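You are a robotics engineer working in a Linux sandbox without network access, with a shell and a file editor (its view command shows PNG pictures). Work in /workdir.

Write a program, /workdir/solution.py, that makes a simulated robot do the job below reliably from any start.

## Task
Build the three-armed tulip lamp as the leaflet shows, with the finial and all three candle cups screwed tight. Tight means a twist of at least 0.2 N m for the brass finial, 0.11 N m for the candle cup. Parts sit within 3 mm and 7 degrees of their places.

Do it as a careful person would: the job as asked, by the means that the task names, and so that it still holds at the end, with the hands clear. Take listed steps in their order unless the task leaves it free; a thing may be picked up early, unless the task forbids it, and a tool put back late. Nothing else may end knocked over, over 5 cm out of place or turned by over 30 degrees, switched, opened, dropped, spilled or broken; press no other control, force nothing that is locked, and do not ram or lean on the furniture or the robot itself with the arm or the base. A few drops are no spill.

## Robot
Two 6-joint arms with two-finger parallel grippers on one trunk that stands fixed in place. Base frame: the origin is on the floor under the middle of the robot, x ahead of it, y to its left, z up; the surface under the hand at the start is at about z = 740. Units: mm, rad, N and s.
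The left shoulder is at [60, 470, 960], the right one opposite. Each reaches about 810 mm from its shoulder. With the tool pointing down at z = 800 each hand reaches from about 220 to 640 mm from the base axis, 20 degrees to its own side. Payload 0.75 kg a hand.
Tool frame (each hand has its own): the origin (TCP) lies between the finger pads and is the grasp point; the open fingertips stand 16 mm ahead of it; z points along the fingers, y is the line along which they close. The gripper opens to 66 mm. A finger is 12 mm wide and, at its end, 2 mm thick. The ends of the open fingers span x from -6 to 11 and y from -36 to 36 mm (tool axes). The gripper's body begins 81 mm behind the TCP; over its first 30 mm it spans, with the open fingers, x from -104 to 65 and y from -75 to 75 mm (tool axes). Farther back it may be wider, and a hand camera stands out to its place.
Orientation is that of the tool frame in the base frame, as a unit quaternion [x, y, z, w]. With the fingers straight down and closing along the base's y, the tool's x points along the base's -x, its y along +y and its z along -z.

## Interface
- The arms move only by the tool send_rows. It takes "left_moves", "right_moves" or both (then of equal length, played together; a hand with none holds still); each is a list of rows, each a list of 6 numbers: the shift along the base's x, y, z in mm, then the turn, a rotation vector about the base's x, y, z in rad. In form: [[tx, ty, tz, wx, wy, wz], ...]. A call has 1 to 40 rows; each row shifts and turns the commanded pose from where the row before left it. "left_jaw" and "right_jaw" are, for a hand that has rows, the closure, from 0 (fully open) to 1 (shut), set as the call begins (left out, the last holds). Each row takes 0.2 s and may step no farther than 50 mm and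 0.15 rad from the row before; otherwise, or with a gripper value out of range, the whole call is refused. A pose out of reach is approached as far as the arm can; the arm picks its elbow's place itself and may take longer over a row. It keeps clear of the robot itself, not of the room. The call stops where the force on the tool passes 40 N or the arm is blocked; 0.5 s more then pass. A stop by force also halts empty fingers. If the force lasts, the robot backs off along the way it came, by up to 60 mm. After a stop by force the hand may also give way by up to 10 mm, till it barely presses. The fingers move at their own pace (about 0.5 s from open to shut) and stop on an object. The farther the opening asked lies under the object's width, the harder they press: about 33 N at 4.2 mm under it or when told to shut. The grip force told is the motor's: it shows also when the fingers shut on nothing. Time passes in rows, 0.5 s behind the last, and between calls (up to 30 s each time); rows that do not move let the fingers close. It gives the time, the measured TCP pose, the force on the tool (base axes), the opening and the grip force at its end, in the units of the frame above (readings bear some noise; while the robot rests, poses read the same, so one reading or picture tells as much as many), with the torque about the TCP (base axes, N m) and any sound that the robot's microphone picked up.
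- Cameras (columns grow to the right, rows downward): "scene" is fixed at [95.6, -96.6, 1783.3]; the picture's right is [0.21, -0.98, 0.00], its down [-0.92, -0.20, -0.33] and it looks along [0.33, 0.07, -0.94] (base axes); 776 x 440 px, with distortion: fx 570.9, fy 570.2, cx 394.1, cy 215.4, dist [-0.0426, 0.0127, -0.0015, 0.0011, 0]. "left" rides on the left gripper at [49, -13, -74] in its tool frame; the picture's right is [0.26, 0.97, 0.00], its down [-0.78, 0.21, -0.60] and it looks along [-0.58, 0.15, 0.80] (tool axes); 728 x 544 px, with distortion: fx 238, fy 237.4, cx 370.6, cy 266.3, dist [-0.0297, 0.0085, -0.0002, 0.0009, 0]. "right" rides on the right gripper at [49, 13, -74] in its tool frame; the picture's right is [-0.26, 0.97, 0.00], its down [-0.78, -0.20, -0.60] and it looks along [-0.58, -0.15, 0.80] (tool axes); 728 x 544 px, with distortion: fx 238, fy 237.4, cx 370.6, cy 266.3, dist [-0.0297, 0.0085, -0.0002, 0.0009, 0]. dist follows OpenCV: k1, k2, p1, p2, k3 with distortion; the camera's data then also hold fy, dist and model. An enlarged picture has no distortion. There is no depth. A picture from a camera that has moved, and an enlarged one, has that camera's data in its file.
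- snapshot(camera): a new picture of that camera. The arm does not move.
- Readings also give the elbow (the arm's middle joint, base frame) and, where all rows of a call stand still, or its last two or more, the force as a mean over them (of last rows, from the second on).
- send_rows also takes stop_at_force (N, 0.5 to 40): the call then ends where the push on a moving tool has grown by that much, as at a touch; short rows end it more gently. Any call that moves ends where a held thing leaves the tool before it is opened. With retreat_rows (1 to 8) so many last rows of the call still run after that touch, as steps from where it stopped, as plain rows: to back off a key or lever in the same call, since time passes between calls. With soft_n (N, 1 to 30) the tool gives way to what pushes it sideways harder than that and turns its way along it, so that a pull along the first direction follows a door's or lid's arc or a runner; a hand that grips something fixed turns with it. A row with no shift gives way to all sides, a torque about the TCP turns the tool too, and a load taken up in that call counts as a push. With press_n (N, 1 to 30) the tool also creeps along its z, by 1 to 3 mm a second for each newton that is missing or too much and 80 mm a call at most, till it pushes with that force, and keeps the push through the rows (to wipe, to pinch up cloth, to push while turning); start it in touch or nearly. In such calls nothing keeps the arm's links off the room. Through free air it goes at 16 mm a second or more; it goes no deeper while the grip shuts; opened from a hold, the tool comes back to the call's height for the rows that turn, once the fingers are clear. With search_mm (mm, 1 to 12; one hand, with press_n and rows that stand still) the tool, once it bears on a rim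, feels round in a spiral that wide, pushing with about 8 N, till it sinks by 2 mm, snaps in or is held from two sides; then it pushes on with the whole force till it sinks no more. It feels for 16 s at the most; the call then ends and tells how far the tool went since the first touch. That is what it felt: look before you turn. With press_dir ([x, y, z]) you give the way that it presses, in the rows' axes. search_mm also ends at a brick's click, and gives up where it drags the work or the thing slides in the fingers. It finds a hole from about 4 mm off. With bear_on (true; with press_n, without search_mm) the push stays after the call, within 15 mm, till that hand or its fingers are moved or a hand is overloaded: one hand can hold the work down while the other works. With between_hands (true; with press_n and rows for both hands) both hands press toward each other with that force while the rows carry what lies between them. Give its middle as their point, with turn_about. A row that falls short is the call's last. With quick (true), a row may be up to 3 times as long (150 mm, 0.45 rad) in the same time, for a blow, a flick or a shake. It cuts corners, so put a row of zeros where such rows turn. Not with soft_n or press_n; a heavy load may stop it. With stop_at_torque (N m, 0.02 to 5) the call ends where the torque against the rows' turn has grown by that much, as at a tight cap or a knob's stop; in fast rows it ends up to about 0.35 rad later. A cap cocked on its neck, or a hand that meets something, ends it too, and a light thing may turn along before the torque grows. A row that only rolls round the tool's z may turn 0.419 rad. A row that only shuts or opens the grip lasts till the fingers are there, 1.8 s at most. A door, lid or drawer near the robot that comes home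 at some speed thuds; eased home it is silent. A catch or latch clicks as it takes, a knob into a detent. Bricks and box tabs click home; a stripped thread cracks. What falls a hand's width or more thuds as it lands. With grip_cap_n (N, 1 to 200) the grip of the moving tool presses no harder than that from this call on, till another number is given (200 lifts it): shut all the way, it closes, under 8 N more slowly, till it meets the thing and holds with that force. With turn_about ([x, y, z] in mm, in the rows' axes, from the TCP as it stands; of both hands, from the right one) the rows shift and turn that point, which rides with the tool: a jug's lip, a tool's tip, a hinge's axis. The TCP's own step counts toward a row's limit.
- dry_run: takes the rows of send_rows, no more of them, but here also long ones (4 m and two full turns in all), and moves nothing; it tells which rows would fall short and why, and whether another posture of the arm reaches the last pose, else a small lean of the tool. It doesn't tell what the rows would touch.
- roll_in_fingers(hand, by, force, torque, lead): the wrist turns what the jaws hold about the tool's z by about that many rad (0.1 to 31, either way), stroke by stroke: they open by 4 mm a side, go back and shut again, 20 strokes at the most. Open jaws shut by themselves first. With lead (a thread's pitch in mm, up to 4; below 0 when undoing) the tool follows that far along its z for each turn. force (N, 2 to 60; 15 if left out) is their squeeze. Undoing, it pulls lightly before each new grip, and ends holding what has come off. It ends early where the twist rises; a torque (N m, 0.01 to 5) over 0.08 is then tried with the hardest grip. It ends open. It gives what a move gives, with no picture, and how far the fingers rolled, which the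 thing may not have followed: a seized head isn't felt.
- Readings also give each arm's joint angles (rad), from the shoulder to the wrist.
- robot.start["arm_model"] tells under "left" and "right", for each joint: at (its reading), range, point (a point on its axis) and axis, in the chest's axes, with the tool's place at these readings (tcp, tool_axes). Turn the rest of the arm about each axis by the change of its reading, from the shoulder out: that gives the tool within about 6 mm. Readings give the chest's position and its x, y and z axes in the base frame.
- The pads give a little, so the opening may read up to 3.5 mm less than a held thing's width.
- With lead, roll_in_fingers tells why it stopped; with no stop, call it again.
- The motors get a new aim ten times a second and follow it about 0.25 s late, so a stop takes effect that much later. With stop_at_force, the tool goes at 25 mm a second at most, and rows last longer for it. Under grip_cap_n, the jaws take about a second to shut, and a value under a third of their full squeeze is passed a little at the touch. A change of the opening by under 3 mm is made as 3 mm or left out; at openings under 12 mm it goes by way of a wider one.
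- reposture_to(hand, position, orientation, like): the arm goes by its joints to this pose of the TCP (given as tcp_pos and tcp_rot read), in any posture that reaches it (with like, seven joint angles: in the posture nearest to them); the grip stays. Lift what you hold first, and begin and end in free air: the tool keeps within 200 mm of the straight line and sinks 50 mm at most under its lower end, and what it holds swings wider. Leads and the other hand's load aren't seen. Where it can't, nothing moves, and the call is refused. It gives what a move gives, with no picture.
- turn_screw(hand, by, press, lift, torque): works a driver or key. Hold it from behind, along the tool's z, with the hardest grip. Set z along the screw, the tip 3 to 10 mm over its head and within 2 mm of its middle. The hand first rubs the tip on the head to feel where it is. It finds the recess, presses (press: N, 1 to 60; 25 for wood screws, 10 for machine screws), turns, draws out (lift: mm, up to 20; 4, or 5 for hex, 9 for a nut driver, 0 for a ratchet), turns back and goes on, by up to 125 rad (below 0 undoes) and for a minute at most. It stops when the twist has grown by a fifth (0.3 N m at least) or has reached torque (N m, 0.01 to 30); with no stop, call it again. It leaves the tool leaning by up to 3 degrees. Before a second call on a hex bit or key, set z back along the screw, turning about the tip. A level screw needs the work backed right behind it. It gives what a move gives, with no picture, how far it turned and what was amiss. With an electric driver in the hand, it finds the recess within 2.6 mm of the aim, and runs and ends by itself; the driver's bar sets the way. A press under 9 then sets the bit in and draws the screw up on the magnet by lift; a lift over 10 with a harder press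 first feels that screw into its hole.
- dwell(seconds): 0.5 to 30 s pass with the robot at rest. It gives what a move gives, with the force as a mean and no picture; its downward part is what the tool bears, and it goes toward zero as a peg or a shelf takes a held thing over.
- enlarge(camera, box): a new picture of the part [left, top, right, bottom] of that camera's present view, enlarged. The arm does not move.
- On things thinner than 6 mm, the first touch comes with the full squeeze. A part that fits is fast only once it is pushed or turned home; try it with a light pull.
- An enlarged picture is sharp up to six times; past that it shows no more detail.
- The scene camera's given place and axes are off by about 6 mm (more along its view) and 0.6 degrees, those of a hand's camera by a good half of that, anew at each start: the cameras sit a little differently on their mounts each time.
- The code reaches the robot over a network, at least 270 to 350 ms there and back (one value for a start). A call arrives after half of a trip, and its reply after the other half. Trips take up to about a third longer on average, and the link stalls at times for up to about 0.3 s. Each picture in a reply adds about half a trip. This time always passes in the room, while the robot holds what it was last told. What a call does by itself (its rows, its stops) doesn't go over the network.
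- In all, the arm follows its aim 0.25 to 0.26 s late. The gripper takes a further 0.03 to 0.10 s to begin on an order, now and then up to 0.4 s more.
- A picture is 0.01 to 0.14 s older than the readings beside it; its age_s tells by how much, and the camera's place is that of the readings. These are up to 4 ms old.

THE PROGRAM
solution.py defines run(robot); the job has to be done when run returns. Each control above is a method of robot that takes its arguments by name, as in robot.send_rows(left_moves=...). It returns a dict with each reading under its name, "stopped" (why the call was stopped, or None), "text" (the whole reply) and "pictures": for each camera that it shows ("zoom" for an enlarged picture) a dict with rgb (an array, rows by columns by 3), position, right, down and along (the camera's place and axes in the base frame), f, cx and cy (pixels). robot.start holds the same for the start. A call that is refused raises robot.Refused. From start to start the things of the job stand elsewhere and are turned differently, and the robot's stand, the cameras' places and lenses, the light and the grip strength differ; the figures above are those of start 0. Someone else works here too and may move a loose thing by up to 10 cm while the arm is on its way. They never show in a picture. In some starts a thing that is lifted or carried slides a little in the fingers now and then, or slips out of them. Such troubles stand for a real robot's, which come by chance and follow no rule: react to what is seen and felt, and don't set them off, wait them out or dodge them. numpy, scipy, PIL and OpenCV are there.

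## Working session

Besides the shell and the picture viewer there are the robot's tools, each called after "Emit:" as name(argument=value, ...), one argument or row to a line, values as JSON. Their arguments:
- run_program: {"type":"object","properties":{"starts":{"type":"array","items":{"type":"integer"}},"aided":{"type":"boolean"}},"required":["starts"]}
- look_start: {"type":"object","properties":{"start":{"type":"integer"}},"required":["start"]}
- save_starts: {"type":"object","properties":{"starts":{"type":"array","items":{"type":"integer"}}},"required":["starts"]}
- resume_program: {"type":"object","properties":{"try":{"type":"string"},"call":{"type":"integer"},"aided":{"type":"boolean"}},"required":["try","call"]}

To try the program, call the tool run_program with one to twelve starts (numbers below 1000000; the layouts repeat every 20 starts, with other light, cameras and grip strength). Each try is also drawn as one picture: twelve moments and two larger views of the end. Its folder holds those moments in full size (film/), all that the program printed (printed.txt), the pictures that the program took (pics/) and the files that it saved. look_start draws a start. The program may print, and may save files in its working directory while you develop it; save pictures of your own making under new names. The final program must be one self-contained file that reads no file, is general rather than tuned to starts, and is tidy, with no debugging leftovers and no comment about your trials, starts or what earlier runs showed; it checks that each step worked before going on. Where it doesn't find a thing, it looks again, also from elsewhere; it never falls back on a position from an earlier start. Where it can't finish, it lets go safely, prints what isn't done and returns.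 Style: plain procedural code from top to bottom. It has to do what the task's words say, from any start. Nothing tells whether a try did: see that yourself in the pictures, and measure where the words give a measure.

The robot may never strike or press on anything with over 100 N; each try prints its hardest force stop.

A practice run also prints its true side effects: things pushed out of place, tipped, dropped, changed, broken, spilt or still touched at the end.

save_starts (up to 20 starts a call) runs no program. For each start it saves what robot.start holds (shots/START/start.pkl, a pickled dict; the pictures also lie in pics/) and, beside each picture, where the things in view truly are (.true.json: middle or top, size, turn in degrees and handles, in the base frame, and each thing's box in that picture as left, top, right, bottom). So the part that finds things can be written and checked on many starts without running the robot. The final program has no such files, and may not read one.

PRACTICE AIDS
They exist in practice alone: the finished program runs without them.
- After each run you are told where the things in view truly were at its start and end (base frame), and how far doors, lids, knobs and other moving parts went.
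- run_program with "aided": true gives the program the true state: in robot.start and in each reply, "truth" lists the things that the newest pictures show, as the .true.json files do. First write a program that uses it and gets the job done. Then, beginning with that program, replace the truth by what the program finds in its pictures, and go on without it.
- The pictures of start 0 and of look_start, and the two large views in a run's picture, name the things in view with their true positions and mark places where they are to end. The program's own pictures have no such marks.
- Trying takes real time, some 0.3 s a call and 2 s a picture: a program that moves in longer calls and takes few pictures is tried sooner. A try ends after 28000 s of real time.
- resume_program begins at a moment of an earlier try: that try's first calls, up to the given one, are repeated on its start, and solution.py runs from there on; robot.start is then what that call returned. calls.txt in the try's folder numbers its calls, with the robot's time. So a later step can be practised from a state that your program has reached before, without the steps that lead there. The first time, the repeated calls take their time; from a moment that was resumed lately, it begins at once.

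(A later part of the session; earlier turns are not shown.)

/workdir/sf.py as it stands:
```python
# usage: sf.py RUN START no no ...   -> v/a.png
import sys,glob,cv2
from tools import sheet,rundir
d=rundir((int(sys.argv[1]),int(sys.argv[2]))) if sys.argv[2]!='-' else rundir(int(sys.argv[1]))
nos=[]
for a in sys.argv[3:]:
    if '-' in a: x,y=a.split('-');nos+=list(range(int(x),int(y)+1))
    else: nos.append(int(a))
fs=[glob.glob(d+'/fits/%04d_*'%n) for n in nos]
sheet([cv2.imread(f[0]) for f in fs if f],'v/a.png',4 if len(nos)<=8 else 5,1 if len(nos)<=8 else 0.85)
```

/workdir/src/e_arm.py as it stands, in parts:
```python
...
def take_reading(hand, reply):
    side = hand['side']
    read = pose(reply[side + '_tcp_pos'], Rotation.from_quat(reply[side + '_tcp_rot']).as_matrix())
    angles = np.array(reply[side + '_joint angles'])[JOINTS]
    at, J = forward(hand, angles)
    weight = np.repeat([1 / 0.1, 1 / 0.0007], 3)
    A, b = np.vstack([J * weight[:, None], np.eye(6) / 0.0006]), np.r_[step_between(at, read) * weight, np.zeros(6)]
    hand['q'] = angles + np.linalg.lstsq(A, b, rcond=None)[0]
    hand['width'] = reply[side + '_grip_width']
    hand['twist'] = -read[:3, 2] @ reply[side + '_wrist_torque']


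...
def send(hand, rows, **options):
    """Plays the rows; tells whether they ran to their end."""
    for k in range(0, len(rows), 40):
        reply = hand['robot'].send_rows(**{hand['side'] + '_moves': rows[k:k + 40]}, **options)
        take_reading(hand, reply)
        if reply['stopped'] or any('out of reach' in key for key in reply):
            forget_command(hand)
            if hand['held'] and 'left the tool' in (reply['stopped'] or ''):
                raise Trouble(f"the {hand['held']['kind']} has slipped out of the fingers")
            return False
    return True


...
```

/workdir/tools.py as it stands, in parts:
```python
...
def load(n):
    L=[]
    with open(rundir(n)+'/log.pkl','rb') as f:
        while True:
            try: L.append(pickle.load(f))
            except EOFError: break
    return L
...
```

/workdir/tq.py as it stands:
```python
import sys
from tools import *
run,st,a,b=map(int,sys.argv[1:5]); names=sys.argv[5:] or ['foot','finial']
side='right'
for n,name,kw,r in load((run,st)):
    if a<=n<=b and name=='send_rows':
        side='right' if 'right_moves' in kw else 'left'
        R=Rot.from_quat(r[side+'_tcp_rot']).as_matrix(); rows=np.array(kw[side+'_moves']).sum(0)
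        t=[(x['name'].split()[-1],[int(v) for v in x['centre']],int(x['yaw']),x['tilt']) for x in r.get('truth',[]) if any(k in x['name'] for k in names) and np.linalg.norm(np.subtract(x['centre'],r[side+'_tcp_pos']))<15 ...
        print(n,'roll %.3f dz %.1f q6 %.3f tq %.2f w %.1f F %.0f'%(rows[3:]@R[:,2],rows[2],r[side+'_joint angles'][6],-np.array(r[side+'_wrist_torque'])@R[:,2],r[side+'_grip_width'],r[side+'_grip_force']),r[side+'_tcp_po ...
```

Emit:
run_program(
  starts=[1,2,4,5,6,7,8,10,11,12],
  aided=true,
)

```text
start 1: the program ran to its end; ended at 829 s after 393 calls; force stops 0; side effects: laleh arm0 is still touched; picture: runs/021_start1/film.png
truly, at the start (base frame, mm): lamp foot middle [412.0, -101.0, 806.0], turned -109.0 degrees; turquoise bead middle [232.0, -290.0, 754.0], turned -123.0 degrees; lamp hub middle [266.0, -444.0, 756.0], turned -103.0 degrees; lamp arm middle [260.0, 115.0, 782.0], turned -90.0 degrees; drip pan middle [550.0, 7.0, 746.0], turned -88.0 degrees; short candle middle [530.0, 190.0, 780.0], turned -90.0 degrees; tulip shade middle [395.0, -268.0, 790.0], turned -59.0 degrees; lamp arm middle [315.0, 115.0, 782.0], turned -90.0 degrees; drip pan middle [469.0, 116.0, 746.0], turned -64.0 degrees; short candle middle [530.0, 130.0, 780.0], turned -90.0 degrees; tulip shade middle [639.0, -406.0, 790.0], turned -52.0 degrees; lamp arm middle [370.0, 115.0, 782.0], turned -90.0 degrees; drip pan middle [433.0, 253.0, 746.0], turned -118.0 degrees; short candle middle [530.0, 70.0, 780.0], turned -90.0 degrees; tulip shade middle [475.0, -534.0, 790.0], turned -79.0 degrees; brass finial middle [306.0, -558.0, 764.0], turned -114.0 degrees
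truly, at the end (base frame, mm): lamp foot middle [264.0, -26.0, 806.0], turned -94.0 degrees; turquoise bead middle [264.0, -26.0, 814.0], turned 150.0 degrees; lamp hub middle [267.0, -22.0, 844.0], turned -37.0 degrees; lamp arm middle [300.0, 417.0, 971.0], turned 2.0 degrees; drip pan middle [550.0, 7.0, 746.0], turned -88.0 degrees; short candle middle [530.0, 190.0, 780.0], turned -90.0 degrees; tulip shade middle [395.0, -268.0, 790.0], turned -59.0 degrees; lamp arm middle [315.0, 115.0, 782.0], turned -90.0 degrees; drip pan middle [469.0, 116.0, 746.0], turned -64.0 degrees; short candle middle [530.0, 130.0, 780.0], turned -90.0 degrees; tulip shade middle [639.0, -406.0, 790.0], turned -52.0 degrees; lamp arm middle [370.0, 115.0, 782.0], turned -90.0 degrees; drip pan middle [433.0, 253.0, 746.0], turned -118.0 degrees; short candle middle [530.0, 70.0, 780.0], turned -90.0 degrees; tulip shade middle [475.0, -534.0, 790.0], turned -79.0 degrees; brass finial middle [264.0, -26.0, 884.0], turned 107.0 degrees
missing {} t 179.3 calls 78 cpu 57
the place for the arm is not seen; trying again
the place for the arm is not seen; trying again
the place for the arm is not seen; trying again
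missing {} t 815.2 calls 391 cpu 97
not done: [('arm', 0), ('arm', 1), ('arm', 2), ('pan', 0), ('pan', 1), ('pan', 2), ('cup', 0), ('cup', 1), ('cup', 2), ('candle', 0), ('candle', 1), ('candle', 2), ('shade', 0), ('shade', 1), ('shade', 2)]

start 2: the program ran to its end; ended at 2944 s after 1297 calls; force stops 2, the hardest at 40 N; side effects: none; picture: runs/021_start2/film.png
truly, at the start (base frame, mm): lamp foot middle [405.0, -134.0, 806.0], turned -118.0 degrees; turquoise bead middle [230.0, -205.0, 754.0], turned -97.0 degrees; lamp hub middle [309.0, -391.0, 756.0], turned -101.0 degrees; lamp arm middle [260.0, 165.0, 782.0], turned -90.0 degrees; drip pan middle [364.0, 25.0, 746.0], turned -56.0 degrees; short candle middle [530.0, 240.0, 780.0], turned -90.0 degrees; tulip shade middle [552.0, -152.0, 790.0], turned -81.0 degrees; lamp arm middle [315.0, 165.0, 782.0], turned -90.0 degrees; drip pan middle [439.0, 166.0, 746.0], turned -97.0 degrees; short candle middle [530.0, 180.0, 780.0], turned -90.0 degrees; tulip shade middle [584.0, -309.0, 790.0], turned -71.0 degrees; lamp arm middle [370.0, 165.0, 782.0], turned -90.0 degrees; drip pan middle [361.0, 293.0, 746.0], turned -73.0 degrees; short candle middle [530.0, 120.0, 780.0], turned -90.0 degrees; tulip shade middle [463.0, -369.0, 790.0], turned -96.0 degrees; brass finial middle [284.0, -497.0, 764.0], turned -59.0 degrees
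truly, at the end (base frame, mm): lamp foot middle [264.0, -41.0, 806.0], turned -116.0 degrees; turquoise bead middle [264.0, -41.0, 814.0], turned -173.0 degrees; lamp hub middle [260.0, -37.0, 844.0], turned 41.0 degrees; lamp arm middle [245.0, -97.0, 854.0], turned -109.0 degrees; drip pan middle [201.0, 30.0, 874.0], turned -95.0 degrees; short candle middle [530.0, 240.0, 780.0], turned -90.0 degrees; tulip shade middle [552.0, -152.0, 790.0], turned -81.0 degrees; lamp arm middle [322.0, -29.0, 854.0], turned 11.0 degrees; drip pan middle [233.0, -132.0, 874.0], turned 179.0 degrees; short candle middle [530.0, 180.0, 780.0], turned -90.0 degrees; tulip shade middle [584.0, -309.0, 790.0], turned -71.0 degrees; lamp arm middle [225.0, 3.0, 854.0], turned 132.0 degrees; drip pan middle [357.0, -22.0, 874.0], turned 165.0 degrees; short candle middle [530.0, 120.0, 780.0], turned -90.0 degrees; tulip shade middle [582.0, -408.0, 768.0], turned -107.0 degrees; brass finial middle [264.0, -41.0, 884.0], turned 111.0 degrees
missing {} t 152.3 calls 70 cpu 42
the arm has slipped out of the fingers; trying again
the arm has slipped out of the fingers; trying again
the cup has slipped out of the fingers; trying again
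the fingers have not closed on the cup; trying again
no cup is found; trying again
no cup is found; trying again
no cup is found; trying again
missing {'cup': 1, 'shade': 1} t 2944.0 calls 1297 cpu 333
not done: [('cup', 1), ('candle', 0), ('candle', 1), ('candle', 2), ('shade', 0), ('shade', 1), ('shade', 2)]

start 4: the program ran to its end; ended at 852 s after 422 calls; force stops 0; side effects: laleh arm0 is still touched; picture: runs/021_start4/film.png
truly, at the start (base frame, mm): lamp foot middle [393.0, -78.0, 806.0], turned -67.0 degrees; turquoise bead middle [235.0, -187.0, 754.0], turned -51.0 degrees; lamp hub middle [288.0, -400.0, 756.0], turned -88.0 degrees; lamp arm middle [260.0, 165.0, 782.0], turned -90.0 degrees; drip pan middle [329.0, 63.0, 746.0], turned -119.0 degrees; short candle middle [530.0, 240.0, 780.0], turned -90.0 degrees; tulip shade middle [538.0, -231.0, 790.0], turned -101.0 degrees; lamp arm middle [315.0, 165.0, 782.0], turned -90.0 degrees; drip pan middle [448.0, 87.0, 746.0], turned -116.0 degrees; short candle middle [530.0, 180.0, 780.0], turned -90.0 degrees; tulip shade middle [493.0, -323.0, 790.0], turned -95.0 degrees; lamp arm middle [370.0, 165.0, 782.0], turned -90.0 degrees; drip pan middle [344.0, 304.0, 746.0], turned -81.0 degrees; short candle middle [530.0, 120.0, 780.0], turned -90.0 degrees; tulip shade middle [627.0, -404.0, 790.0], turned -105.0 degrees; brass finial middle [260.0, -513.0, 764.0], turned -82.0 degrees
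truly, at the end (base frame, mm): lamp foot middle [268.0, -35.0, 806.0], turned -72.0 degrees; turquoise bead middle [268.0, -35.0, 814.0], turned -132.0 degrees; lamp hub middle [274.0, -34.0, 844.0], turned -81.0 degrees; lamp arm middle [334.0, 411.0, 971.0], turned 0.0 degrees; drip pan middle [455.0, 301.0, 746.0], turned 136.0 degrees; short candle middle [530.0, 240.0, 780.0], turned -90.0 degrees; tulip shade middle [538.0, -231.0, 790.0], turned -101.0 degrees; lamp arm middle [315.0, 165.0, 782.0], turned -90.0 degrees; drip pan middle [448.0, 87.0, 746.0], turned -116.0 degrees; short candle middle [530.0, 180.0, 780.0], turned -90.0 degrees; tulip shade middle [493.0, -323.0, 790.0], turned -95.0 degrees; lamp arm middle [370.0, 165.0, 782.0], turned -90.0 degrees; drip pan middle [344.0, 304.0, 746.0], turned -81.0 degrees; short candle middle [530.0, 120.0, 780.0], turned -90.0 degrees; tulip shade middle [627.0, -404.0, 790.0], turned -105.0 degrees; brass finial middle [268.0, -35.0, 884.0], turned 161.0 degrees
missing {} t 118.4 calls 50 cpu 31
the left hand can't reach [251. -72. 926.]; trying again
the left hand can't reach [251. -72. 926.]; trying again
the left hand can't reach [251. -72. 926.]; trying again
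missing {} t 843.8 calls 421 cpu 70
not done: [('arm', 0), ('arm', 1), ('arm', 2), ('pan', 0), ('pan', 1), ('pan', 2), ('cup', 0), ('cup', 1), ('cup', 2), ('candle', 0), ('candle', 1), ('candle', 2), ('shade', 0), ('shade', 1), ('shade', 2)]

start 5: the program ran to its end; ended at 2731 s after 1361 calls; force stops 0; side effects: none; picture: runs/021_start5/film.png
truly, at the start (base frame, mm): lamp foot middle [450.0, -154.0, 806.0], turned -101.0 degrees; turquoise bead middle [239.0, -290.0, 754.0], turned -66.0 degrees; lamp hub middle [285.0, -448.0, 756.0], turned -98.0 degrees; lamp arm middle [260.0, 115.0, 782.0], turned -90.0 degrees; drip pan middle [465.0, 16.0, 746.0], turned -115.0 degrees; short candle middle [530.0, 190.0, 780.0], turned -90.0 degrees; tulip shade middle [544.0, -287.0, 790.0], turned -85.0 degrees; lamp arm middle [315.0, 115.0, 782.0], turned -90.0 degrees; drip pan middle [467.0, 140.0, 746.0], turned -103.0 degrees; short candle middle [530.0, 130.0, 780.0], turned -90.0 degrees; tulip shade middle [468.0, -378.0, 790.0], turned -103.0 degrees; lamp arm middle [370.0, 115.0, 782.0], turned -90.0 degrees; drip pan middle [473.0, 259.0, 746.0], turned -92.0 degrees; short candle middle [530.0, 70.0, 780.0], turned -90.0 degrees; tulip shade middle [595.0, -418.0, 790.0], turned -105.0 degrees; brass finial middle [361.0, -584.0, 764.0], turned -63.0 degrees
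truly, at the end (base frame, mm): lamp foot middle [273.0, -33.0, 806.0], turned -86.0 degrees; turquoise bead middle [273.0, -33.0, 814.0], turned -127.0 degrees; lamp hub middle [278.0, -32.0, 844.0], turned -79.0 degrees; lamp arm middle [254.0, -90.0, 854.0], turned -108.0 degrees; drip pan middle [243.0, -124.0, 874.0], turned -133.0 degrees; short candle middle [209.0, 39.0, 922.0], turned -109.0 degrees; tulip shade middle [368.0, -14.0, 937.0], turned -46.0 degrees; lamp arm middle [331.0, -21.0, 854.0], turned 11.0 degrees; drip pan middle [366.0, -14.0, 874.0], turned -133.0 degrees; short candle middle [368.0, -14.0, 922.0], turned -138.0 degrees; tulip shade middle [209.0, 39.0, 937.0], turned -46.0 degrees; lamp arm middle [234.0, 11.0, 854.0], turned 131.0 degrees; drip pan middle [209.0, 38.0, 874.0], turned -143.0 degrees; short candle middle [242.0, -125.0, 922.0], turned -171.0 degrees; tulip shade middle [242.0, -125.0, 937.0], turned -63.0 degrees; brass finial middle [273.0, -33.0, 884.0], turned 139.0 degrees
missing {} t 143.7 calls 62 cpu 42
the hub is no longer where it was; trying again
the fingers have not closed on the cup; trying again
missing {} t 2722.8 calls 1360 cpu 209
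not done: []

start 6: the program ran to its end; ended at 3265 s after 1536 calls; force stops 0; side effects: laleh shade2 is still touched; picture: runs/021_start6/film.png
truly, at the start (base frame, mm): lamp foot middle [405.0, -175.0, 806.0], turned -92.0 degrees; turquoise bead middle [272.0, -323.0, 754.0], turned -71.0 degrees; lamp hub middle [265.0, -487.0, 756.0], turned -107.0 degrees; lamp arm middle [210.0, 65.0, 782.0], turned -90.0 degrees; drip pan middle [366.0, -47.0, 746.0], turned -107.0 degrees; short candle middle [480.0, 140.0, 780.0], turned -90.0 degrees; tulip shade middle [519.0, -369.0, 790.0], turned -85.0 degrees; lamp arm middle [265.0, 65.0, 782.0], turned -90.0 degrees; drip pan middle [392.0, 77.0, 746.0], turned -96.0 degrees; short candle middle [480.0, 80.0, 780.0], turned -90.0 degrees; tulip shade middle [432.0, -442.0, 790.0], turned -103.0 degrees; lamp arm middle [320.0, 65.0, 782.0], turned -90.0 degrees; drip pan middle [325.0, 175.0, 746.0], turned -98.0 degrees; short candle middle [480.0, 20.0, 780.0], turned -90.0 degrees; tulip shade middle [577.0, -550.0, 790.0], turned -69.0 degrees; brass finial middle [260.0, -569.0, 764.0], turned -60.0 degrees
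truly, at the end (base frame, mm): lamp foot middle [273.0, -71.0, 806.0], turned -79.0 degrees; turquoise bead middle [272.0, -70.0, 814.0], turned 3.0 degrees; lamp hub middle [272.0, -65.0, 844.0], turned 10.0 degrees; lamp arm middle [262.0, -12.0, 854.0], turned 100.0 degrees; drip pan middle [257.0, 24.0, 874.0], turned -144.0 degrees; short candle middle [256.0, 25.0, 922.0], turned -71.0 degrees; tulip shade middle [256.0, 26.0, 937.0], turned -6.0 degrees; lamp arm middle [228.0, -109.0, 854.0], turned -140.0 degrees; drip pan middle [362.0, -103.0, 874.0], turned -167.0 degrees; short candle middle [199.0, -132.0, 922.0], turned -90.0 degrees; tulip shade middle [364.0, -105.0, 937.0], turned -43.0 degrees; lamp arm middle [329.0, -91.0, 854.0], turned -20.0 degrees; drip pan middle [200.0, -133.0, 874.0], turned -58.0 degrees; short candle middle [363.0, -104.0, 922.0], turned -126.0 degrees; tulip shade middle [320.0, -416.0, 963.0], turned -52.0 degrees; brass finial middle [273.0, -71.0, 884.0], turned 142.0 degrees
missing {} t 148.0 calls 64 cpu 36
the arm has slipped out of the fingers; trying again
the shade is not where it should be in the fingers; trying again
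the right hand does not get to [ 585. -543.  839.]; trying again
the shade does not go into its place; trying again
missing {'shade': 1} t 3256.4 calls 1535 cpu 260
not done: [('shade', 0), ('shade', 1)]

start 7: the program ran to its end; ended at 2526 s after 1268 calls; force stops 0; side effects: none; picture: runs/021_start7/film.png
truly, at the start (base frame, mm): lamp foot middle [397.0, -104.0, 806.0], turned -119.0 degrees; turquoise bead middle [270.0, -321.0, 754.0], turned -111.0 degrees; lamp hub middle [260.0, -422.0, 756.0], turned -72.0 degrees; lamp arm middle [260.0, 115.0, 782.0], turned -90.0 degrees; drip pan middle [432.0, 47.0, 746.0], turned -105.0 degrees; short candle middle [530.0, 190.0, 780.0], turned -90.0 degrees; tulip shade middle [490.0, -296.0, 790.0], turned -126.0 degrees; lamp arm middle [315.0, 115.0, 782.0], turned -90.0 degrees; drip pan middle [452.0, 126.0, 746.0], turned -86.0 degrees; short candle middle [530.0, 130.0, 780.0], turned -90.0 degrees; tulip shade middle [486.0, -402.0, 790.0], turned -112.0 degrees; lamp arm middle [370.0, 115.0, 782.0], turned -90.0 degrees; drip pan middle [348.0, 242.0, 746.0], turned -59.0 degrees; short candle middle [530.0, 70.0, 780.0], turned -90.0 degrees; tulip shade middle [612.0, -487.0, 790.0], turned -98.0 degrees; brass finial middle [337.0, -476.0, 764.0], turned -99.0 degrees
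truly, at the end (base frame, mm): lamp foot middle [274.0, -37.0, 806.0], turned -111.0 degrees; turquoise bead middle [274.0, -37.0, 814.0], turned -20.0 degrees; lamp hub middle [280.0, -36.0, 844.0], turned -81.0 degrees; lamp arm middle [252.0, -92.0, 854.0], turned -111.0 degrees; drip pan middle [240.0, -125.0, 874.0], turned -98.0 degrees; short candle middle [214.0, 38.0, 922.0], turned -97.0 degrees; tulip shade middle [370.0, -22.0, 937.0], turned 34.0 degrees; lamp arm middle [333.0, -28.0, 854.0], turned 9.0 degrees; drip pan middle [368.0, -22.0, 874.0], turned -108.0 degrees; short candle middle [370.0, -22.0, 922.0], turned -99.0 degrees; tulip shade middle [214.0, 39.0, 937.0], turned -45.0 degrees; lamp arm middle [237.0, 10.0, 854.0], turned 129.0 degrees; drip pan middle [215.0, 38.0, 874.0], turned -51.0 degrees; short candle middle [239.0, -127.0, 922.0], turned -156.0 degrees; tulip shade middle [239.0, -127.0, 937.0], turned -33.0 degrees; brass finial middle [274.0, -37.0, 884.0], turned 116.0 degrees
missing {} t 128.3 calls 59 cpu 36
the arm has slipped out of the fingers; trying again
missing {} t 2518.3 calls 1267 cpu 199
not done: []

start 8: the program ran to its end; ended at 1314 s after 635 calls; force stops 0; side effects: none; picture: runs/021_start8/film.png
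truly, at the start (base frame, mm): lamp foot middle [396.0, -92.0, 806.0], turned -89.0 degrees; turquoise bead middle [228.0, -167.0, 754.0], turned -64.0 degrees; lamp hub middle [251.0, -384.0, 756.0], turned -75.0 degrees; lamp arm middle [210.0, 165.0, 782.0], turned -90.0 degrees; drip pan middle [532.0, -15.0, 746.0], turned -91.0 degrees; short candle middle [480.0, 240.0, 780.0], turned -90.0 degrees; tulip shade middle [561.0, -222.0, 790.0], turned -82.0 degrees; lamp arm middle [265.0, 165.0, 782.0], turned -90.0 degrees; drip pan middle [400.0, 203.0, 746.0], turned -85.0 degrees; short candle middle [480.0, 180.0, 780.0], turned -90.0 degrees; tulip shade middle [511.0, -377.0, 790.0], turned -122.0 degrees; lamp arm middle [320.0, 165.0, 782.0], turned -90.0 degrees; drip pan middle [410.0, 299.0, 746.0], turned -72.0 degrees; short candle middle [480.0, 120.0, 780.0], turned -90.0 degrees; tulip shade middle [459.0, -480.0, 790.0], turned -72.0 degrees; brass finial middle [324.0, -541.0, 764.0], turned -61.0 degrees
truly, at the end (base frame, mm): lamp foot middle [265.0, -31.0, 806.0], turned -97.0 degrees; turquoise bead middle [265.0, -31.0, 814.0], turned -145.0 degrees; lamp hub middle [271.0, -30.0, 844.0], turned -83.0 degrees; lamp arm middle [230.0, 16.0, 854.0], turned 127.0 degrees; drip pan middle [532.0, -15.0, 746.0], turned -91.0 degrees; short candle middle [480.0, 240.0, 780.0], turned -90.0 degrees; tulip shade middle [561.0, -222.0, 790.0], turned -82.0 degrees; lamp arm middle [242.0, -85.0, 854.0], turned -113.0 degrees; drip pan middle [228.0, -119.0, 874.0], turned 178.0 degrees; short candle middle [480.0, 180.0, 780.0], turned -90.0 degrees; tulip shade middle [511.0, -377.0, 790.0], turned -122.0 degrees; lamp arm middle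 [324.0, -24.0, 854.0], turned 7.0 degrees; drip pan middle [360.0, -20.0, 874.0], turned -34.0 degrees; short candle middle [480.0, 120.0, 780.0], turned -90.0 degrees; tulip shade middle [459.0, -480.0, 790.0], turned -72.0 degrees; brass finial middle [265.0, -31.0, 884.0], turned 159.0 degrees
missing {} t 170.7 calls 71 cpu 62
there is no way to take the pan; trying again
there is no way to take the pan; trying again
there is no way to take the pan; trying again
there is no way to take the pan; trying again
missing {} t 1302.9 calls 634 cpu 156
not done: [('pan', 1), ('cup', 0), ('cup', 1), ('cup', 2), ('candle', 0), ('candle', 1), ('candle', 2), ('shade', 0), ('shade', 1), ('shade', 2)]

start 10: the program ran to its end; ended at 2815 s after 1356 calls; force stops 0; side effects: none; picture: runs/021_start10/film.png
truly, at the start (base frame, mm): lamp foot middle [382.0, -139.0, 806.0], turned -118.0 degrees; turquoise bead middle [316.0, -281.0, 754.0], turned -65.0 degrees; lamp hub middle [251.0, -440.0, 756.0], turned -84.0 degrees; lamp arm middle [260.0, 115.0, 782.0], turned -90.0 degrees; drip pan middle [452.0, -5.0, 746.0], turned -90.0 degrees; short candle middle [530.0, 190.0, 780.0], turned -90.0 degrees; tulip shade middle [545.0, -278.0, 790.0], turned -61.0 degrees; lamp arm middle [315.0, 115.0, 782.0], turned -90.0 degrees; drip pan middle [468.0, 86.0, 746.0], turned -71.0 degrees; short candle middle [530.0, 130.0, 780.0], turned -90.0 degrees; tulip shade middle [606.0, -416.0, 790.0], turned -76.0 degrees; lamp arm middle [370.0, 115.0, 782.0], turned -90.0 degrees; drip pan middle [350.0, 217.0, 746.0], turned -97.0 degrees; short candle middle [530.0, 70.0, 780.0], turned -90.0 degrees; tulip shade middle [528.0, -500.0, 790.0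], turned -88.0 degrees; brass finial middle [292.0, -547.0, 764.0], turned -107.0 degrees
truly, at the end (base frame, mm): lamp foot middle [273.0, -44.0, 806.0], turned -109.0 degrees; turquoise bead middle [274.0, -44.0, 814.0], turned -9.0 degrees; lamp hub middle [271.0, -48.0, 844.0], turned 156.0 degrees; lamp arm middle [250.0, -98.0, 854.0], turned -113.0 degrees; drip pan middle [235.0, -131.0, 874.0], turned -68.0 degrees; short candle middle [369.0, -33.0, 922.0], turned -96.0 degrees; tulip shade middle [370.0, -32.0, 937.0], turned -38.0 degrees; lamp arm middle [332.0, -37.0, 854.0], turned 6.0 degrees; drip pan middle [367.0, -33.0, 874.0], turned -91.0 degrees; short candle middle [216.0, 35.0, 922.0], turned -157.0 degrees; tulip shade middle [216.0, 36.0, 937.0], turned -8.0 degrees; lamp arm middle [238.0, 4.0, 854.0], turned 126.0 degrees; drip pan middle [216.0, 33.0, 874.0], turned -77.0 degrees; short candle middle [235.0, -132.0, 922.0], turned -112.0 degrees; tulip shade middle [235.0, -132.0, 937.0], turned -19.0 degrees; brass finial middle [273.0, -44.0, 884.0], turned 46.0 degrees
missing {} t 156.9 calls 71 cpu 57
the hub is no longer where it was; trying again
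the candle is no longer where it was; trying again
missing {} t 2807.0 calls 1355 cpu 279
not done: []

start 11: the program ran to its end; ended at 2716 s after 1345 calls; force stops 0; side effects: none; picture: runs/021_start11/film.png
truly, at the start (base frame, mm): lamp foot middle [373.0, -105.0, 806.0], turned -83.0 degrees; turquoise bead middle [213.0, -245.0, 754.0], turned -71.0 degrees; lamp hub middle [236.0, -377.0, 756.0], turned -116.0 degrees; lamp arm middle [210.0, 165.0, 782.0], turned -90.0 degrees; drip pan middle [448.0, 27.0, 746.0], turned -121.0 degrees; short candle middle [480.0, 240.0, 780.0], turned -90.0 degrees; tulip shade middle [502.0, -212.0, 790.0], turned -85.0 degrees; lamp arm middle [265.0, 165.0, 782.0], turned -90.0 degrees; drip pan middle [402.0, 113.0, 746.0], turned -86.0 degrees; short candle middle [480.0, 180.0, 780.0], turned -90.0 degrees; tulip shade middle [453.0, -323.0, 790.0], turned -54.0 degrees; lamp arm middle [320.0, 165.0, 782.0], turned -90.0 degrees; drip pan middle [363.0, 293.0, 746.0], turned -90.0 degrees; short candle middle [480.0, 120.0, 780.0], turned -90.0 degrees; tulip shade middle [508.0, -422.0, 790.0], turned -126.0 degrees; brass finial middle [304.0, -518.0, 764.0], turned -83.0 degrees
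truly, at the end (base frame, mm): lamp foot middle [267.0, -33.0, 806.0], turned -73.0 degrees; turquoise bead middle [266.0, -32.0, 814.0], turned 162.0 degrees; lamp hub middle [272.0, -31.0, 844.0], turned -82.0 degrees; lamp arm middle [230.0, 15.0, 854.0], turned 128.0 degrees; drip pan middle [231.0, -120.0, 874.0], turned -127.0 degrees; short candle middle [207.0, 44.0, 922.0], turned -99.0 degrees; tulip shade middle [362.0, -18.0, 937.0], turned -61.0 degrees; lamp arm middle [245.0, -87.0, 854.0], turned -112.0 degrees; drip pan middle [361.0, -19.0, 874.0], turned -108.0 degrees; short candle middle [363.0, -19.0, 922.0], turned -98.0 degrees; tulip shade middle [207.0, 45.0, 937.0], turned 13.0 degrees; lamp arm middle [326.0, -24.0, 854.0], turned 8.0 degrees; drip pan middle [209.0, 43.0, 874.0], turned -53.0 degrees; short candle middle [231.0, -122.0, 922.0], turned -82.0 degrees; tulip shade middle [230.0, -122.0, 937.0], turned -74.0 degrees; brass finial middle [267.0, -33.0, 884.0], turned 102.0 degrees
missing {} t 139.5 calls 60 cpu 45
missing {} t 2708.3 calls 1344 cpu 206
not done: []

start 12: the program ran to its end; ended at 3499 s after 1627 calls; force stops 0; side effects: none; picture: runs/021_start12/film.png
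truly, at the start (base frame, mm): lamp foot middle [368.0, -105.0, 806.0], turned -111.0 degrees; turquoise bead middle [256.0, -315.0, 754.0], turned -78.0 degrees; lamp hub middle [258.0, -397.0, 756.0], turned -112.0 degrees; lamp arm middle [210.0, 165.0, 782.0], turned -90.0 degrees; drip pan middle [305.0, 37.0, 746.0], turned -66.0 degrees; short candle middle [480.0, 240.0, 780.0], turned -90.0 degrees; tulip shade middle [561.0, -254.0, 790.0], turned -118.0 degrees; lamp arm middle [265.0, 165.0, 782.0], turned -90.0 degrees; drip pan middle [413.0, 154.0, 746.0], turned -118.0 degrees; short candle middle [480.0, 180.0, 780.0], turned -90.0 degrees; tulip shade middle [498.0, -381.0, 790.0], turned -97.0 degrees; lamp arm middle [320.0, 165.0, 782.0], turned -90.0 degrees; drip pan middle [333.0, 279.0, 746.0], turned -116.0 degrees; short candle middle [480.0, 120.0, 780.0], turned -90.0 degrees; tulip shade middle [484.0, -513.0, 790.0], turned -114.0 degrees; brass finial middle [242.0, -488.0, 764.0], turned -88.0 degrees
truly, at the end (base frame, mm): lamp foot middle [276.0, -42.0, 806.0], turned -110.0 degrees; turquoise bead middle [276.0, -42.0, 814.0], turned -36.0 degrees; lamp hub middle [282.0, -41.0, 844.0], turned -79.0 degrees; lamp arm middle [237.0, 2.0, 854.0], turned 131.0 degrees; drip pan middle [370.0, -23.0, 874.0], turned 161.0 degrees; short candle middle [371.0, -24.0, 922.0], turned 90.0 degrees; tulip shade middle [561.0, -254.0, 790.0], turned -118.0 degrees; lamp arm middle [257.0, -98.0, 854.0], turned -109.0 degrees; drip pan middle [246.0, -133.0, 874.0], turned 161.0 degrees; short candle middle [246.0, -134.0, 922.0], turned 144.0 degrees; tulip shade middle [498.0, -381.0, 790.0], turned -97.0 degrees; lamp arm middle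 [334.0, -31.0, 854.0], turned 11.0 degrees; drip pan middle [213.0, 29.0, 874.0], turned -90.0 degrees; short candle middle [391.0, 142.0, 750.0], turned -27.0 degrees; tulip shade middle [484.0, -513.0, 790.0], turned -114.0 degrees; brass finial middle [276.0, -42.0, 884.0], turned 99.0 degrees
missing {} t 119.6 calls 57 cpu 30
the arm has slipped out of the fingers; trying again
the candle is held so that it cannot be put in its place; trying again
the candle does not stand where it was put; trying again
no candle is found; trying again
no candle is found; trying again
no candle is found; trying again
missing {'candle': 1} t 3498.7 calls 1627 cpu 528
not done: [('candle', 0), ('shade', 0), ('shade', 1), ('shade', 2)]
```

```bash
cd /workdir; cat > ctx.sh <<'E'
#!/bin/sh
# ctx.sh RUN START A B [pattern]
awk -F'[][ ]' -v a=$3 -v b=$4 '$2>=a && $2<=b' runs/$(printf %03d $1)_start$2/dev.txt | grep -E "${5:-.}" | sed 's/  */ /g; s/^\[\([0-9]*\) [0-9]*s\]/\1/' | cut -c1-${W:-125}
E
chmod +x ctx.sh; for s in 1 2 4 5 6 7 8 10 11 12; do echo "== $s: $(grep TROUBLE runs/021_start$s/dev.txt | sed 's/ [0-9]*s\] TROUBLE the//' | cut -c1-32 | tr '\n' ' ')"; done
python3 - <<'E'
from tools import *
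for run,st in [(20,3),(21,2),(21,6),(21,7),(21,12)]:
    L=load((run,st))
    for i,(n,name,kw,r) in enumerate(L):
        if r.get('stopped') and 'left the tool' in r['stopped']:
            side='left' if 'left_moves' in kw else 'right'
            print(run,st,n,r['stopped'][:20],'rows',len(kw[side+'_moves']))
            for m,nm,k,q in L[max(i-5,0):i+3]:
                if nm!='send_rows' or side+'_tcp_pos' not in q: continue
                p=q[side+'_tcp_pos']; t=sorted(q.get('truth',[]),key=lambda x:np.linalg.norm(np.subtract(x['centre'],p)))[:1]
                print('    ',m,p,q[side+'_grip_width'],[(x['name'][-4:],[int(v) for v in x['centre']],int(x['yaw']),x['tilt']) for x in t])
E
```

```text
== 1: [381 place for the arm is not se [386 place for the arm is not se [391 place for the arm is not se 
== 2: [423 arm has slipped out of the  [452 arm has slipped out of the  [898 cup has slipped out of the  [1026 fingers have not closed on [1156 2490s] TROUBLE no cup is f [1227 2719s] TROUBLE no cup is f [1297 2944s] TROUBLE no cup is f 
== 4: [419 left hand can't reach [251. [420 left hand can't reach [251. [421 left hand can't reach [251. 
== 5: [155 hub is no longer where it w [765 fingers have not closed on  
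== 6: [454 arm has slipped out of the  [1294 shade is not where it shou [1379 right hand does not get to [1535 shade does not go into its 
== 7: [415 arm has slipped out of the  
== 8: [510re is no way to take the pan [610re is no way to take the pan [622re is no way to take the pan [634re is no way to take the pan 
== 10: [156 hub is no longer where it w [1117 candle is no longer where  
== 11: 
== 12: [485 arm has slipped out of the  [1115 candle is held so that it  [1131 candle does not stand wher [1415 2878s] TROUBLE no candle i [1521 3192s] TROUBLE no candle i [1627 3499s] TROUBLE no candle i 
20 3 622 stopped in row 5 (le rows 40
     618 [361.7, 310.6, 766.8] 52.7 [(' pan', [357, 310, 754], -97, 0)]
     619 [362.7, 310.4, 776.9] 52.7 [(' pan', [358, 309, 764], -96, 0)]
     620 [360.5, 310.5, 790.0] 52.1 [(' pan', [356, 310, 777], -92, 0)]
     622 [361.0, 311.8, 838.1] 16.1 [(' pan', [355, 310, 746], -90, 0)]
     623 [361.0, 311.8, 838.0] 0.0 [(' pan', [355, 310, 746], -90, 0)]
     624 [361.0, 311.8, 838.0] 12.1 [(' pan', [355, 310, 746], -90, 0)]
20 3 839 stopped in row 12 (r rows 15
     834 [214.9, 39.0, 918.8] 39.7 [(' pan', [215, 38, 874], -90, 1)]
     835 [214.4, 38.3, 910.6] 39.7 [(' pan', [215, 38, 874], -90, 1)]
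     836 [213.9, 37.8, 906.3] 39.7 [(' pan', [215, 38, 874], -90, 1)]
     837 [213.7, 37.4, 903.7] 27.3 [(' pan', [215, 39, 874], -90, 1)]
     838 [213.9, 37.7, 903.7] 27.3 [(' pan', [215, 39, 874], -90, 1)]
     839 [196.7, 46.8, 905.2] 2.8 [(' pan', [216, 38, 876], -91, 1)]
     840 [198.1, 46.3, 905.5] 40.0 [(' pan', [217, 41, 874], -92, 1)]
     841 [200.1, 48.8, 954.9] 40.0 [(' pan', [217, 41, 874], -92, 1)]
21 2 423 stopped in row 6 (le rows 6
     418 [259.0, 182.8, 812.7] 22.5 [(' arm', [260, 165, 782], -90, 1)]
     419 [258.5, 182.9, 812.6] 22.5 [(' arm', [260, 165, 782], -90, 1)]
     420 [258.7, 182.9, 812.6] 9.0 [(' arm', [260, 165, 783], -90, 1)]
     422 [258.4, 184.1, 815.2] 9.0 [(' arm', [260, 165, 784], -90, 1)]
     423 [257.2, 181.8, 833.7] 0.0 [(' arm', [260, 165, 783], -90, 1)]
     424 [257.2, 181.8, 833.6] 0.0 [(' arm', [260, 165, 783], -90, 1)]
     425 [256.7, 181.3, 833.6] 12.0 [(' arm', [260, 165, 783], -90, 1)]
21 2 452 stopped in row 5 (le rows 5
     447 [259.7, 183.0, 814.0] 23.0 [(' arm', [260, 165, 783], -90, 1)]
     448 [259.1, 183.1, 814.0] 23.0 [(' arm', [260, 165, 783], -90, 1)]
     449 [259.1, 183.2, 814.0] 9.0 [(' arm', [260, 165, 783], -90, 1)]
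     451 [258.2, 184.0, 822.7] 9.0 [(' arm', [259, 165, 792], -90, 1)]
     452 [258.1, 182.7, 833.5] 0.0 [(' arm', [259, 164, 787], -90, 4)]
     453 [258.1, 182.7, 833.5] 0.0 [(' arm', [259, 164, 787], -90, 4)]
     454 [257.8, 182.3, 833.6] 12.0 [(' arm', [259, 164, 787], -90, 4)]
21 2 898 stopped in row 10 (r rows 40
     893 [331.6, -310.7, 784.5] 27.1 [('hade', [463, -369, 790], -96, 0)]
     894 [331.8, -310.3, 793.8] 27.1 [('hade', [463, -369, 790], -96, 0)]
     895 [331.4, -310.5, 806.5] 27.1 [('hade', [463, -369, 790], -96, 0)]
     898 [331.2, -309.7, 930.0] 0.0 [(' pan', [235, -133, 874], -180, 1)]
     899 [331.2, -309.8, 930.0] 0.0 [(' pan', [235, -133, 874], -180, 1)]
     900 [330.6, -309.4, 929.8] 12.0 [(' pan', [235, -133, 874], -180, 1)]
21 6 454 stopped in row 1 (le rows 5
     449 [262.7, 92.0, 813.2] 22.3 [(' arm', [265, 65, 782], -90, 1)]
     450 [263.0, 92.1, 813.3] 9.1 [(' arm', [265, 65, 783], -91, 0)]
     452 [262.8, 92.4, 814.3] 9.1 [(' arm', [265, 65, 783], -91, 0)]
     453 [261.6, 93.1, 828.6] 0.0 [(' arm', [265, 65, 783], -90, 1)]
     454 [261.7, 92.5, 830.1] 0.0 [(' arm', [265, 65, 783], -90, 1)]
     455 [261.8, 92.4, 830.2] 0.0 [(' arm', [265, 65, 783], -90, 1)]
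     456 [261.8, 92.4, 830.2] 12.0 [(' arm', [265, 65, 783], -90, 1)]
21 7 415 stopped in row 1 (le rows 4
     410 [315.7, 131.7, 812.3] 22.6 [(' arm', [315, 115, 782], -90, 1)]
     411 [316.2, 132.1, 812.2] 22.6 [(' arm', [315, 115, 782], -90, 1)]
     412 [314.6, 132.2, 812.2] 9.0 [(' arm', [315, 115, 783], -90, 1)]
     414 [315.1, 132.1, 821.0] 9.8 [(' arm', [315, 115, 784], -90, 1)]
     415 [315.1, 131.1, 825.1] 0.0 [(' arm', [315, 115, 783], -90, 1)]
     416 [315.2, 131.0, 825.1] 0.0 [(' arm', [315, 115, 783], -90, 1)]
     417 [315.9, 131.5, 825.1] 12.1 [(' arm', [315, 115, 783], -90, 1)]
21 12 485 stopped in row 6 (le rows 6
     480 [318.9, 182.7, 813.6] 22.6 [(' arm', [320, 165, 782], -90, 1)]
     481 [318.7, 183.1, 813.5] 22.6 [(' arm', [320, 165, 782], -90, 1)]
     482 [319.1, 183.0, 813.7] 9.0 [(' arm', [320, 165, 783], -90, 0)]
     484 [318.4, 184.2, 815.1] 9.2 [(' arm', [320, 165, 784], -90, 1)]
     485 [318.1, 182.2, 833.3] 0.0 [(' arm', [320, 165, 783], -90, 1)]
     486 [318.2, 182.2, 833.3] 0.0 [(' arm', [320, 165, 783], -90, 1)]
     487 [318.2, 182.1, 833.3] 12.0 [(' arm', [320, 165, 783], -90, 1)]
```

```bash
cd /workdir && echo S1; ./ctx.sh 21 1 376 386 "fit#|TROUBLE|move"; echo S4; ./ctx.sh 21 4 410 419 "check_grip|look_at|TROUBLE|move" | tail -12; echo S5; ./ctx.sh 21 5 745 765 "TROUBLE|TRUTH|STROKE|REPLY|REACH|cup look"; python3 tq.py 21 5 757 765 pan | cut -c1-120
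```

```text
S1
376 move l 4 touch (271.3 129.9 844.7) miss (0.19 0.90 -0.06)(0 -2 5) F (1 -2 -9)
377 fit#293 377 arm check_grip z2.6 sh0.52 n239 su1.1 (-0.28 0.12 0.52)(5 5 -0)
377 fit#294 377 arm check_grip z2.6 sh0.53 n239 su0.3 (-0.32 0.13 0.63)(7 6 0)
379 move l 33 free (234.3 -61.5 925.1) miss (0.53 0.28 0.99)(1 1 -4) F (2 -3 5)
380 fit#295 380 arm check_grip z2.6 sh0.72 n240 su0.9 (0.02 0.12 0.00)(6 -1 0)
380 fit#296 380 arm check_grip z2.6 sh0.72 n241 su0.3 (0.06 0.15 -0.04)(8 -1 0)
381 fit#297 381 hub look_at_lamp z2.9 sh0.08 n485 su2.0 (1.56 -1.42 0.96)(5 4 -17)
381 fit#298 381 hub look_at_lamp z2.9 sh0.08 n476 su1.4 (1.39 -1.48 -1.31)(7 -1 -9)
381 TROUBLE the place for the arm is not seen
384 move l 4 free (234.4 -61.5 925.1) miss (-0.94 1.21 -0.04)(1 -3 4) F (-8 16 -4)
385 fit#299 385 arm check_grip z2.6 sh0.72 n240 su0.7 (0.07 0.07 -0.06)(4 -0 1)
385 fit#300 385 arm check_grip z2.6 sh0.72 n240 su0.2 (0.13 0.10 -0.12)(6 -1 1)
386 fit#301 386 hub look_at_lamp z2.9 sh0.09 n473 su2.6 (1.88 -2.17 -0.25)(0 -6 -9)
386 fit#302 386 hub look_at_lamp z2.9 sh0.10 n480 su3.0 (4.07 -0.92 -3.52)(6 -1 -63)
386 TROUBLE the place for the arm is not seen
S4
410 move l 3 free (256.0 181.8 822.7) miss (-0.71 0.13 0.01)(-2 2 1) F (1 -1 6)
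411 move l 2 free (256.0 181.8 817.7) miss (-0.52 0.65 0.23)(0 3 1) F (2 -2 6)
412 move l 2 free (256.0 181.8 812.7) miss (0.10 -0.57 -0.02)(-1 2 3) F (1 -3 6)
415 fit#246 415 arm check_grip z2.5 sh0.69 n236 su1.3 (-0.45 0.33 0.31)(6 -3 0)
415 fit#247 415 arm check_grip z2.5 sh0.70 n237 su0.7 (-0.26 0.51 -0.06)(9 -7 -1)
416 move l 3 touch (255.4 182.3 822.9) miss (-0.64 -1.56 7.75)(-10 -6 1) F (6 -5 -26)
417 move l 5 touch (255.4 182.3 832.9) miss (0.43 -1.59 0.86)(-9 -6 0) F (3 -4 -9)
418 move l 4 touch (255.4 182.3 844.9) miss (1.53 -1.23 0.87)(-8 -9 -1) F (2 -1 -9)
419 fit#248 419 arm check_grip z2.5 sh0.63 n251 su4.4 (0.59 0.51 -0.67)(24 -23 -0)
419 fit#249 419 arm check_grip z2.5 sh0.65 n255 su1.0 (0.86 0.65 -1.21)(28 -32 -1)
419 TROUBLE the left hand can't reach [251. -72. 926.]
S5
746 fit#428 746 cup look_at_lamp z2.9 sh0.64 n372 su2.5 (-0.45 0.21 0.39)(5 4 -1)
746 fit#429 746 cup look_at_lamp z2.9 sh0.65 n371 su0.8 (-0.48 0.25 0.40)(6 5 -0)
757 STROKE cup True 5.40 twist 0.05 (0.1 0.3)
761 fit#433 761 cup look_at_lamp z2.9 sh0.67 n371 su2.0 (-0.40 -0.04 0.48)(6 1 -0)
761 fit#434 761 cup look_at_lamp z2.9 sh0.68 n371 su0.6 (-0.43 -0.02 0.49)(7 2 -0)
765 TROUBLE the fingers have not closed on the cup
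757 roll 5.399 dz 0.0 q6 2.695 tq 0.05 w 26.6 F 10 [368.1, -15.3, 904.5] ('pan', [366, -13, 874], -133, 1)
758 roll 0.000 dz 0.0 q6 2.697 tq -0.01 w 39.6 F 0 [368.8, -15.5, 904.4] ('pan', [366, -13, 874], -133, 1)
759 roll -0.002 dz 22.6 q6 2.697 tq 0.01 w 39.6 F 0 [368.9, -15.4, 912.3] ('pan', [365, -13, 874], -133, 1)
760 roll -5.389 dz 0.0 q6 -2.695 tq -0.03 w 39.6 F 0 [368.4, -15.8, 915.7] ('pan', [365, -13, 874], -133, 1)
762 roll 0.005 dz -24.2 q6 -2.695 tq 0.03 w 39.6 F 0 [366.9, -16.1, 909.3] ('pan', [365, -13, 874], -133, 1)
763 roll 0.006 dz -6.8 q6 -2.690 tq 0.05 w 39.6 F 0 [366.8, -16.3, 902.9] ('pan', [365, -13, 874], -133, 1)
764 roll -0.004 dz 9.1 q6 -2.690 tq -0.02 w 39.6 F 0 [366.8, -16.3, 902.8] ('pan', [365, -13, 874], -133, 1)
765 roll 0.000 dz 0.0 q6 -2.690 tq 0.02 w 36.6 F 11 [366.5, -15.9, 902.9] ('pan', [366, -13, 874], -133, 1)
```

```bash
cd /workdir && ./ctx.sh 21 1 180 381 "hub|TIGHT|STROKE|foot.*TRUTH|TRUTH.*foot" | awk 'NR%1==0' | cut -c1-100 | tail -42; python3 sf.py 21 1 297 298 302
```

```text
208 BUILT hub 0 (-0.13 0.33 -0.05)(1 1 2095)
209 fit#202 209 hub review z1.0 sh0.54 n556 su1.0 (-0.19 -0.21 -1.39)(-7 1 -4)
236 fit#216 236 hub look_at_lamp z3.7 sh0.47 n528 su1.7 (-0.22 1.28 -0.42)(-4 7 -5)
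236 fit#217 236 hub look_at_lamp z3.7 sh0.47 n528 su1.1 (-0.22 1.29 -0.45)(-4 7 -5)
250 fit#221 250 hub look_at_lamp z3.0 sh0.44 n440 su1.4 (0.07 0.54 -1.67)(-4 1 -0)
250 fit#222 250 hub look_at_lamp z3.0 sh0.44 n440 su1.4 (0.07 0.54 -1.67)(-4 1 -0)
256 STROKE finial True 5.39 twist 0.00 (0.1 6.4)
260 fit#226 260 hub look_at_lamp z3.1 sh0.44 n449 su1.5 (0.23 0.27 -1.37)(-4 0 -0)
260 fit#227 260 hub look_at_lamp z3.1 sh0.44 n449 su1.2 (0.24 0.26 -1.37)(-4 0 -0)
266 TRUTH lamp hub (263 -25 844) yaw -39.0 tilt 0
266 STROKE finial True 5.39 twist 0.06 (0.1 5.5)
270 fit#231 270 hub look_at_lamp z3.1 sh0.10 n424 su1.3 (-0.16 0.16 -0.41)(0 -1 -5)
270 fit#232 270 hub look_at_lamp z3.1 sh0.11 n428 su1.1 (-0.14 -0.74 -0.78)(-1 -1 -31)
276 STROKE finial True 5.39 twist 0.07 (0.1 4.7)
280 fit#237 280 hub look_at_lamp z3.0 sh0.13 n415 su2.5 (-0.12 0.57 -0.91)(-9 1 -0)
280 fit#238 280 hub look_at_lamp z3.0 sh0.11 n421 su1.0 (-0.07 -0.37 -0.98)(0 -2 -12)
286 STROKE finial True 5.39 twist 0.10 (0.1 3.5)
290 fit#243 290 hub look_at_lamp z3.1 sh0.13 n421 su3.1 (-0.09 0.62 -0.57)(-10 -2 3)
290 fit#244 290 hub look_at_lamp z3.1 sh0.10 n434 su1.2 (-0.12 -0.89 -0.85)(-0 -2 -29)
296 STROKE finial True 5.39 twist 0.04 (0.1 2.6)
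300 fit#249 300 hub look_at_lamp z3.1 sh0.13 n425 su2.7 (0.08 0.34 -0.14)(-12 -3 -8)
300 fit#250 300 hub look_at_lamp z3.1 sh0.10 n445 su0.4 (0.06 -0.38 -0.22)(1 -1 -5)
306 STROKE finial True 5.39 twist 0.06 (0.1 1.5)
310 fit#255 310 hub look_at_lamp z3.0 sh0.12 n429 su2.5 (-0.03 0.54 -0.66)(-10 -1 -2)
310 fit#256 310 hub look_at_lamp z3.0 sh0.13 n456 su0.9 (0.05 0.82 -0.10)(-0 -4 24)
316 STROKE finial True 5.39 twist 0.04 (0.1 0.4)
320 fit#261 320 hub look_at_lamp z3.1 sh0.12 n426 su3.0 (-0.24 0.53 -0.49)(-10 -2 -3)
320 fit#262 320 hub look_at_lamp z3.1 sh0.12 n438 su0.8 (-0.21 0.95 -0.34)(1 -3 24)
326 TRUTH lamp foot (262 -24 808) yaw -94.0 tilt 2
326 TRUTH lamp hub (264 -19 846) yaw -36.0 tilt 2
326 STROKE finial False 1.85 twist 0.01 (0.1 -0.2)
327 TRUTH lamp foot (264 -26 806) yaw -94.0 tilt 0
327 TRUTH lamp hub (267 -22 844) yaw -35.0 tilt 0
330 fit#267 330 hub look_at_lamp z3.4 sh0.10 n361 su1.6 (1.04 -1.11 -0.40)(-0 2 -0)
330 fit#268 330 hub look_at_lamp z3.4 sh0.11 n360 su0.7 (1.08 -1.13 -0.45)(-1 3 -1)
345 TIGHTEN (0.00 0.00 0.20 0.23 0.28 0.31) turned 0.094
353 fit#273 353 hub look_at_lamp z4.0 sh0.11 n435 su1.5 (0.23 0.18 -0.05)(-6 -9 17)
353 fit#274 353 hub look_at_lamp z4.0 sh0.11 n435 su1.3 (0.24 0.24 -0.07)(-4 -9 19)
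354 fit#280 354 hub review z1.0 sh0.18 n436 su1.4 (-0.51 0.09 1.31)(-4 -8 25)
362 fit#287 362 hub review z1.0 sh0.30 n389 su4.0 (3.92 -2.29 1.84)(-3 -10 140)
381 fit#297 381 hub look_at_lamp z2.9 sh0.08 n485 su2.0 (1.56 -1.42 0.96)(5 4 -17)
381 fit#298 381 hub look_at_lamp z2.9 sh0.08 n476 su1.4 (1.39 -1.48 -1.31)(7 -1 -9)
```

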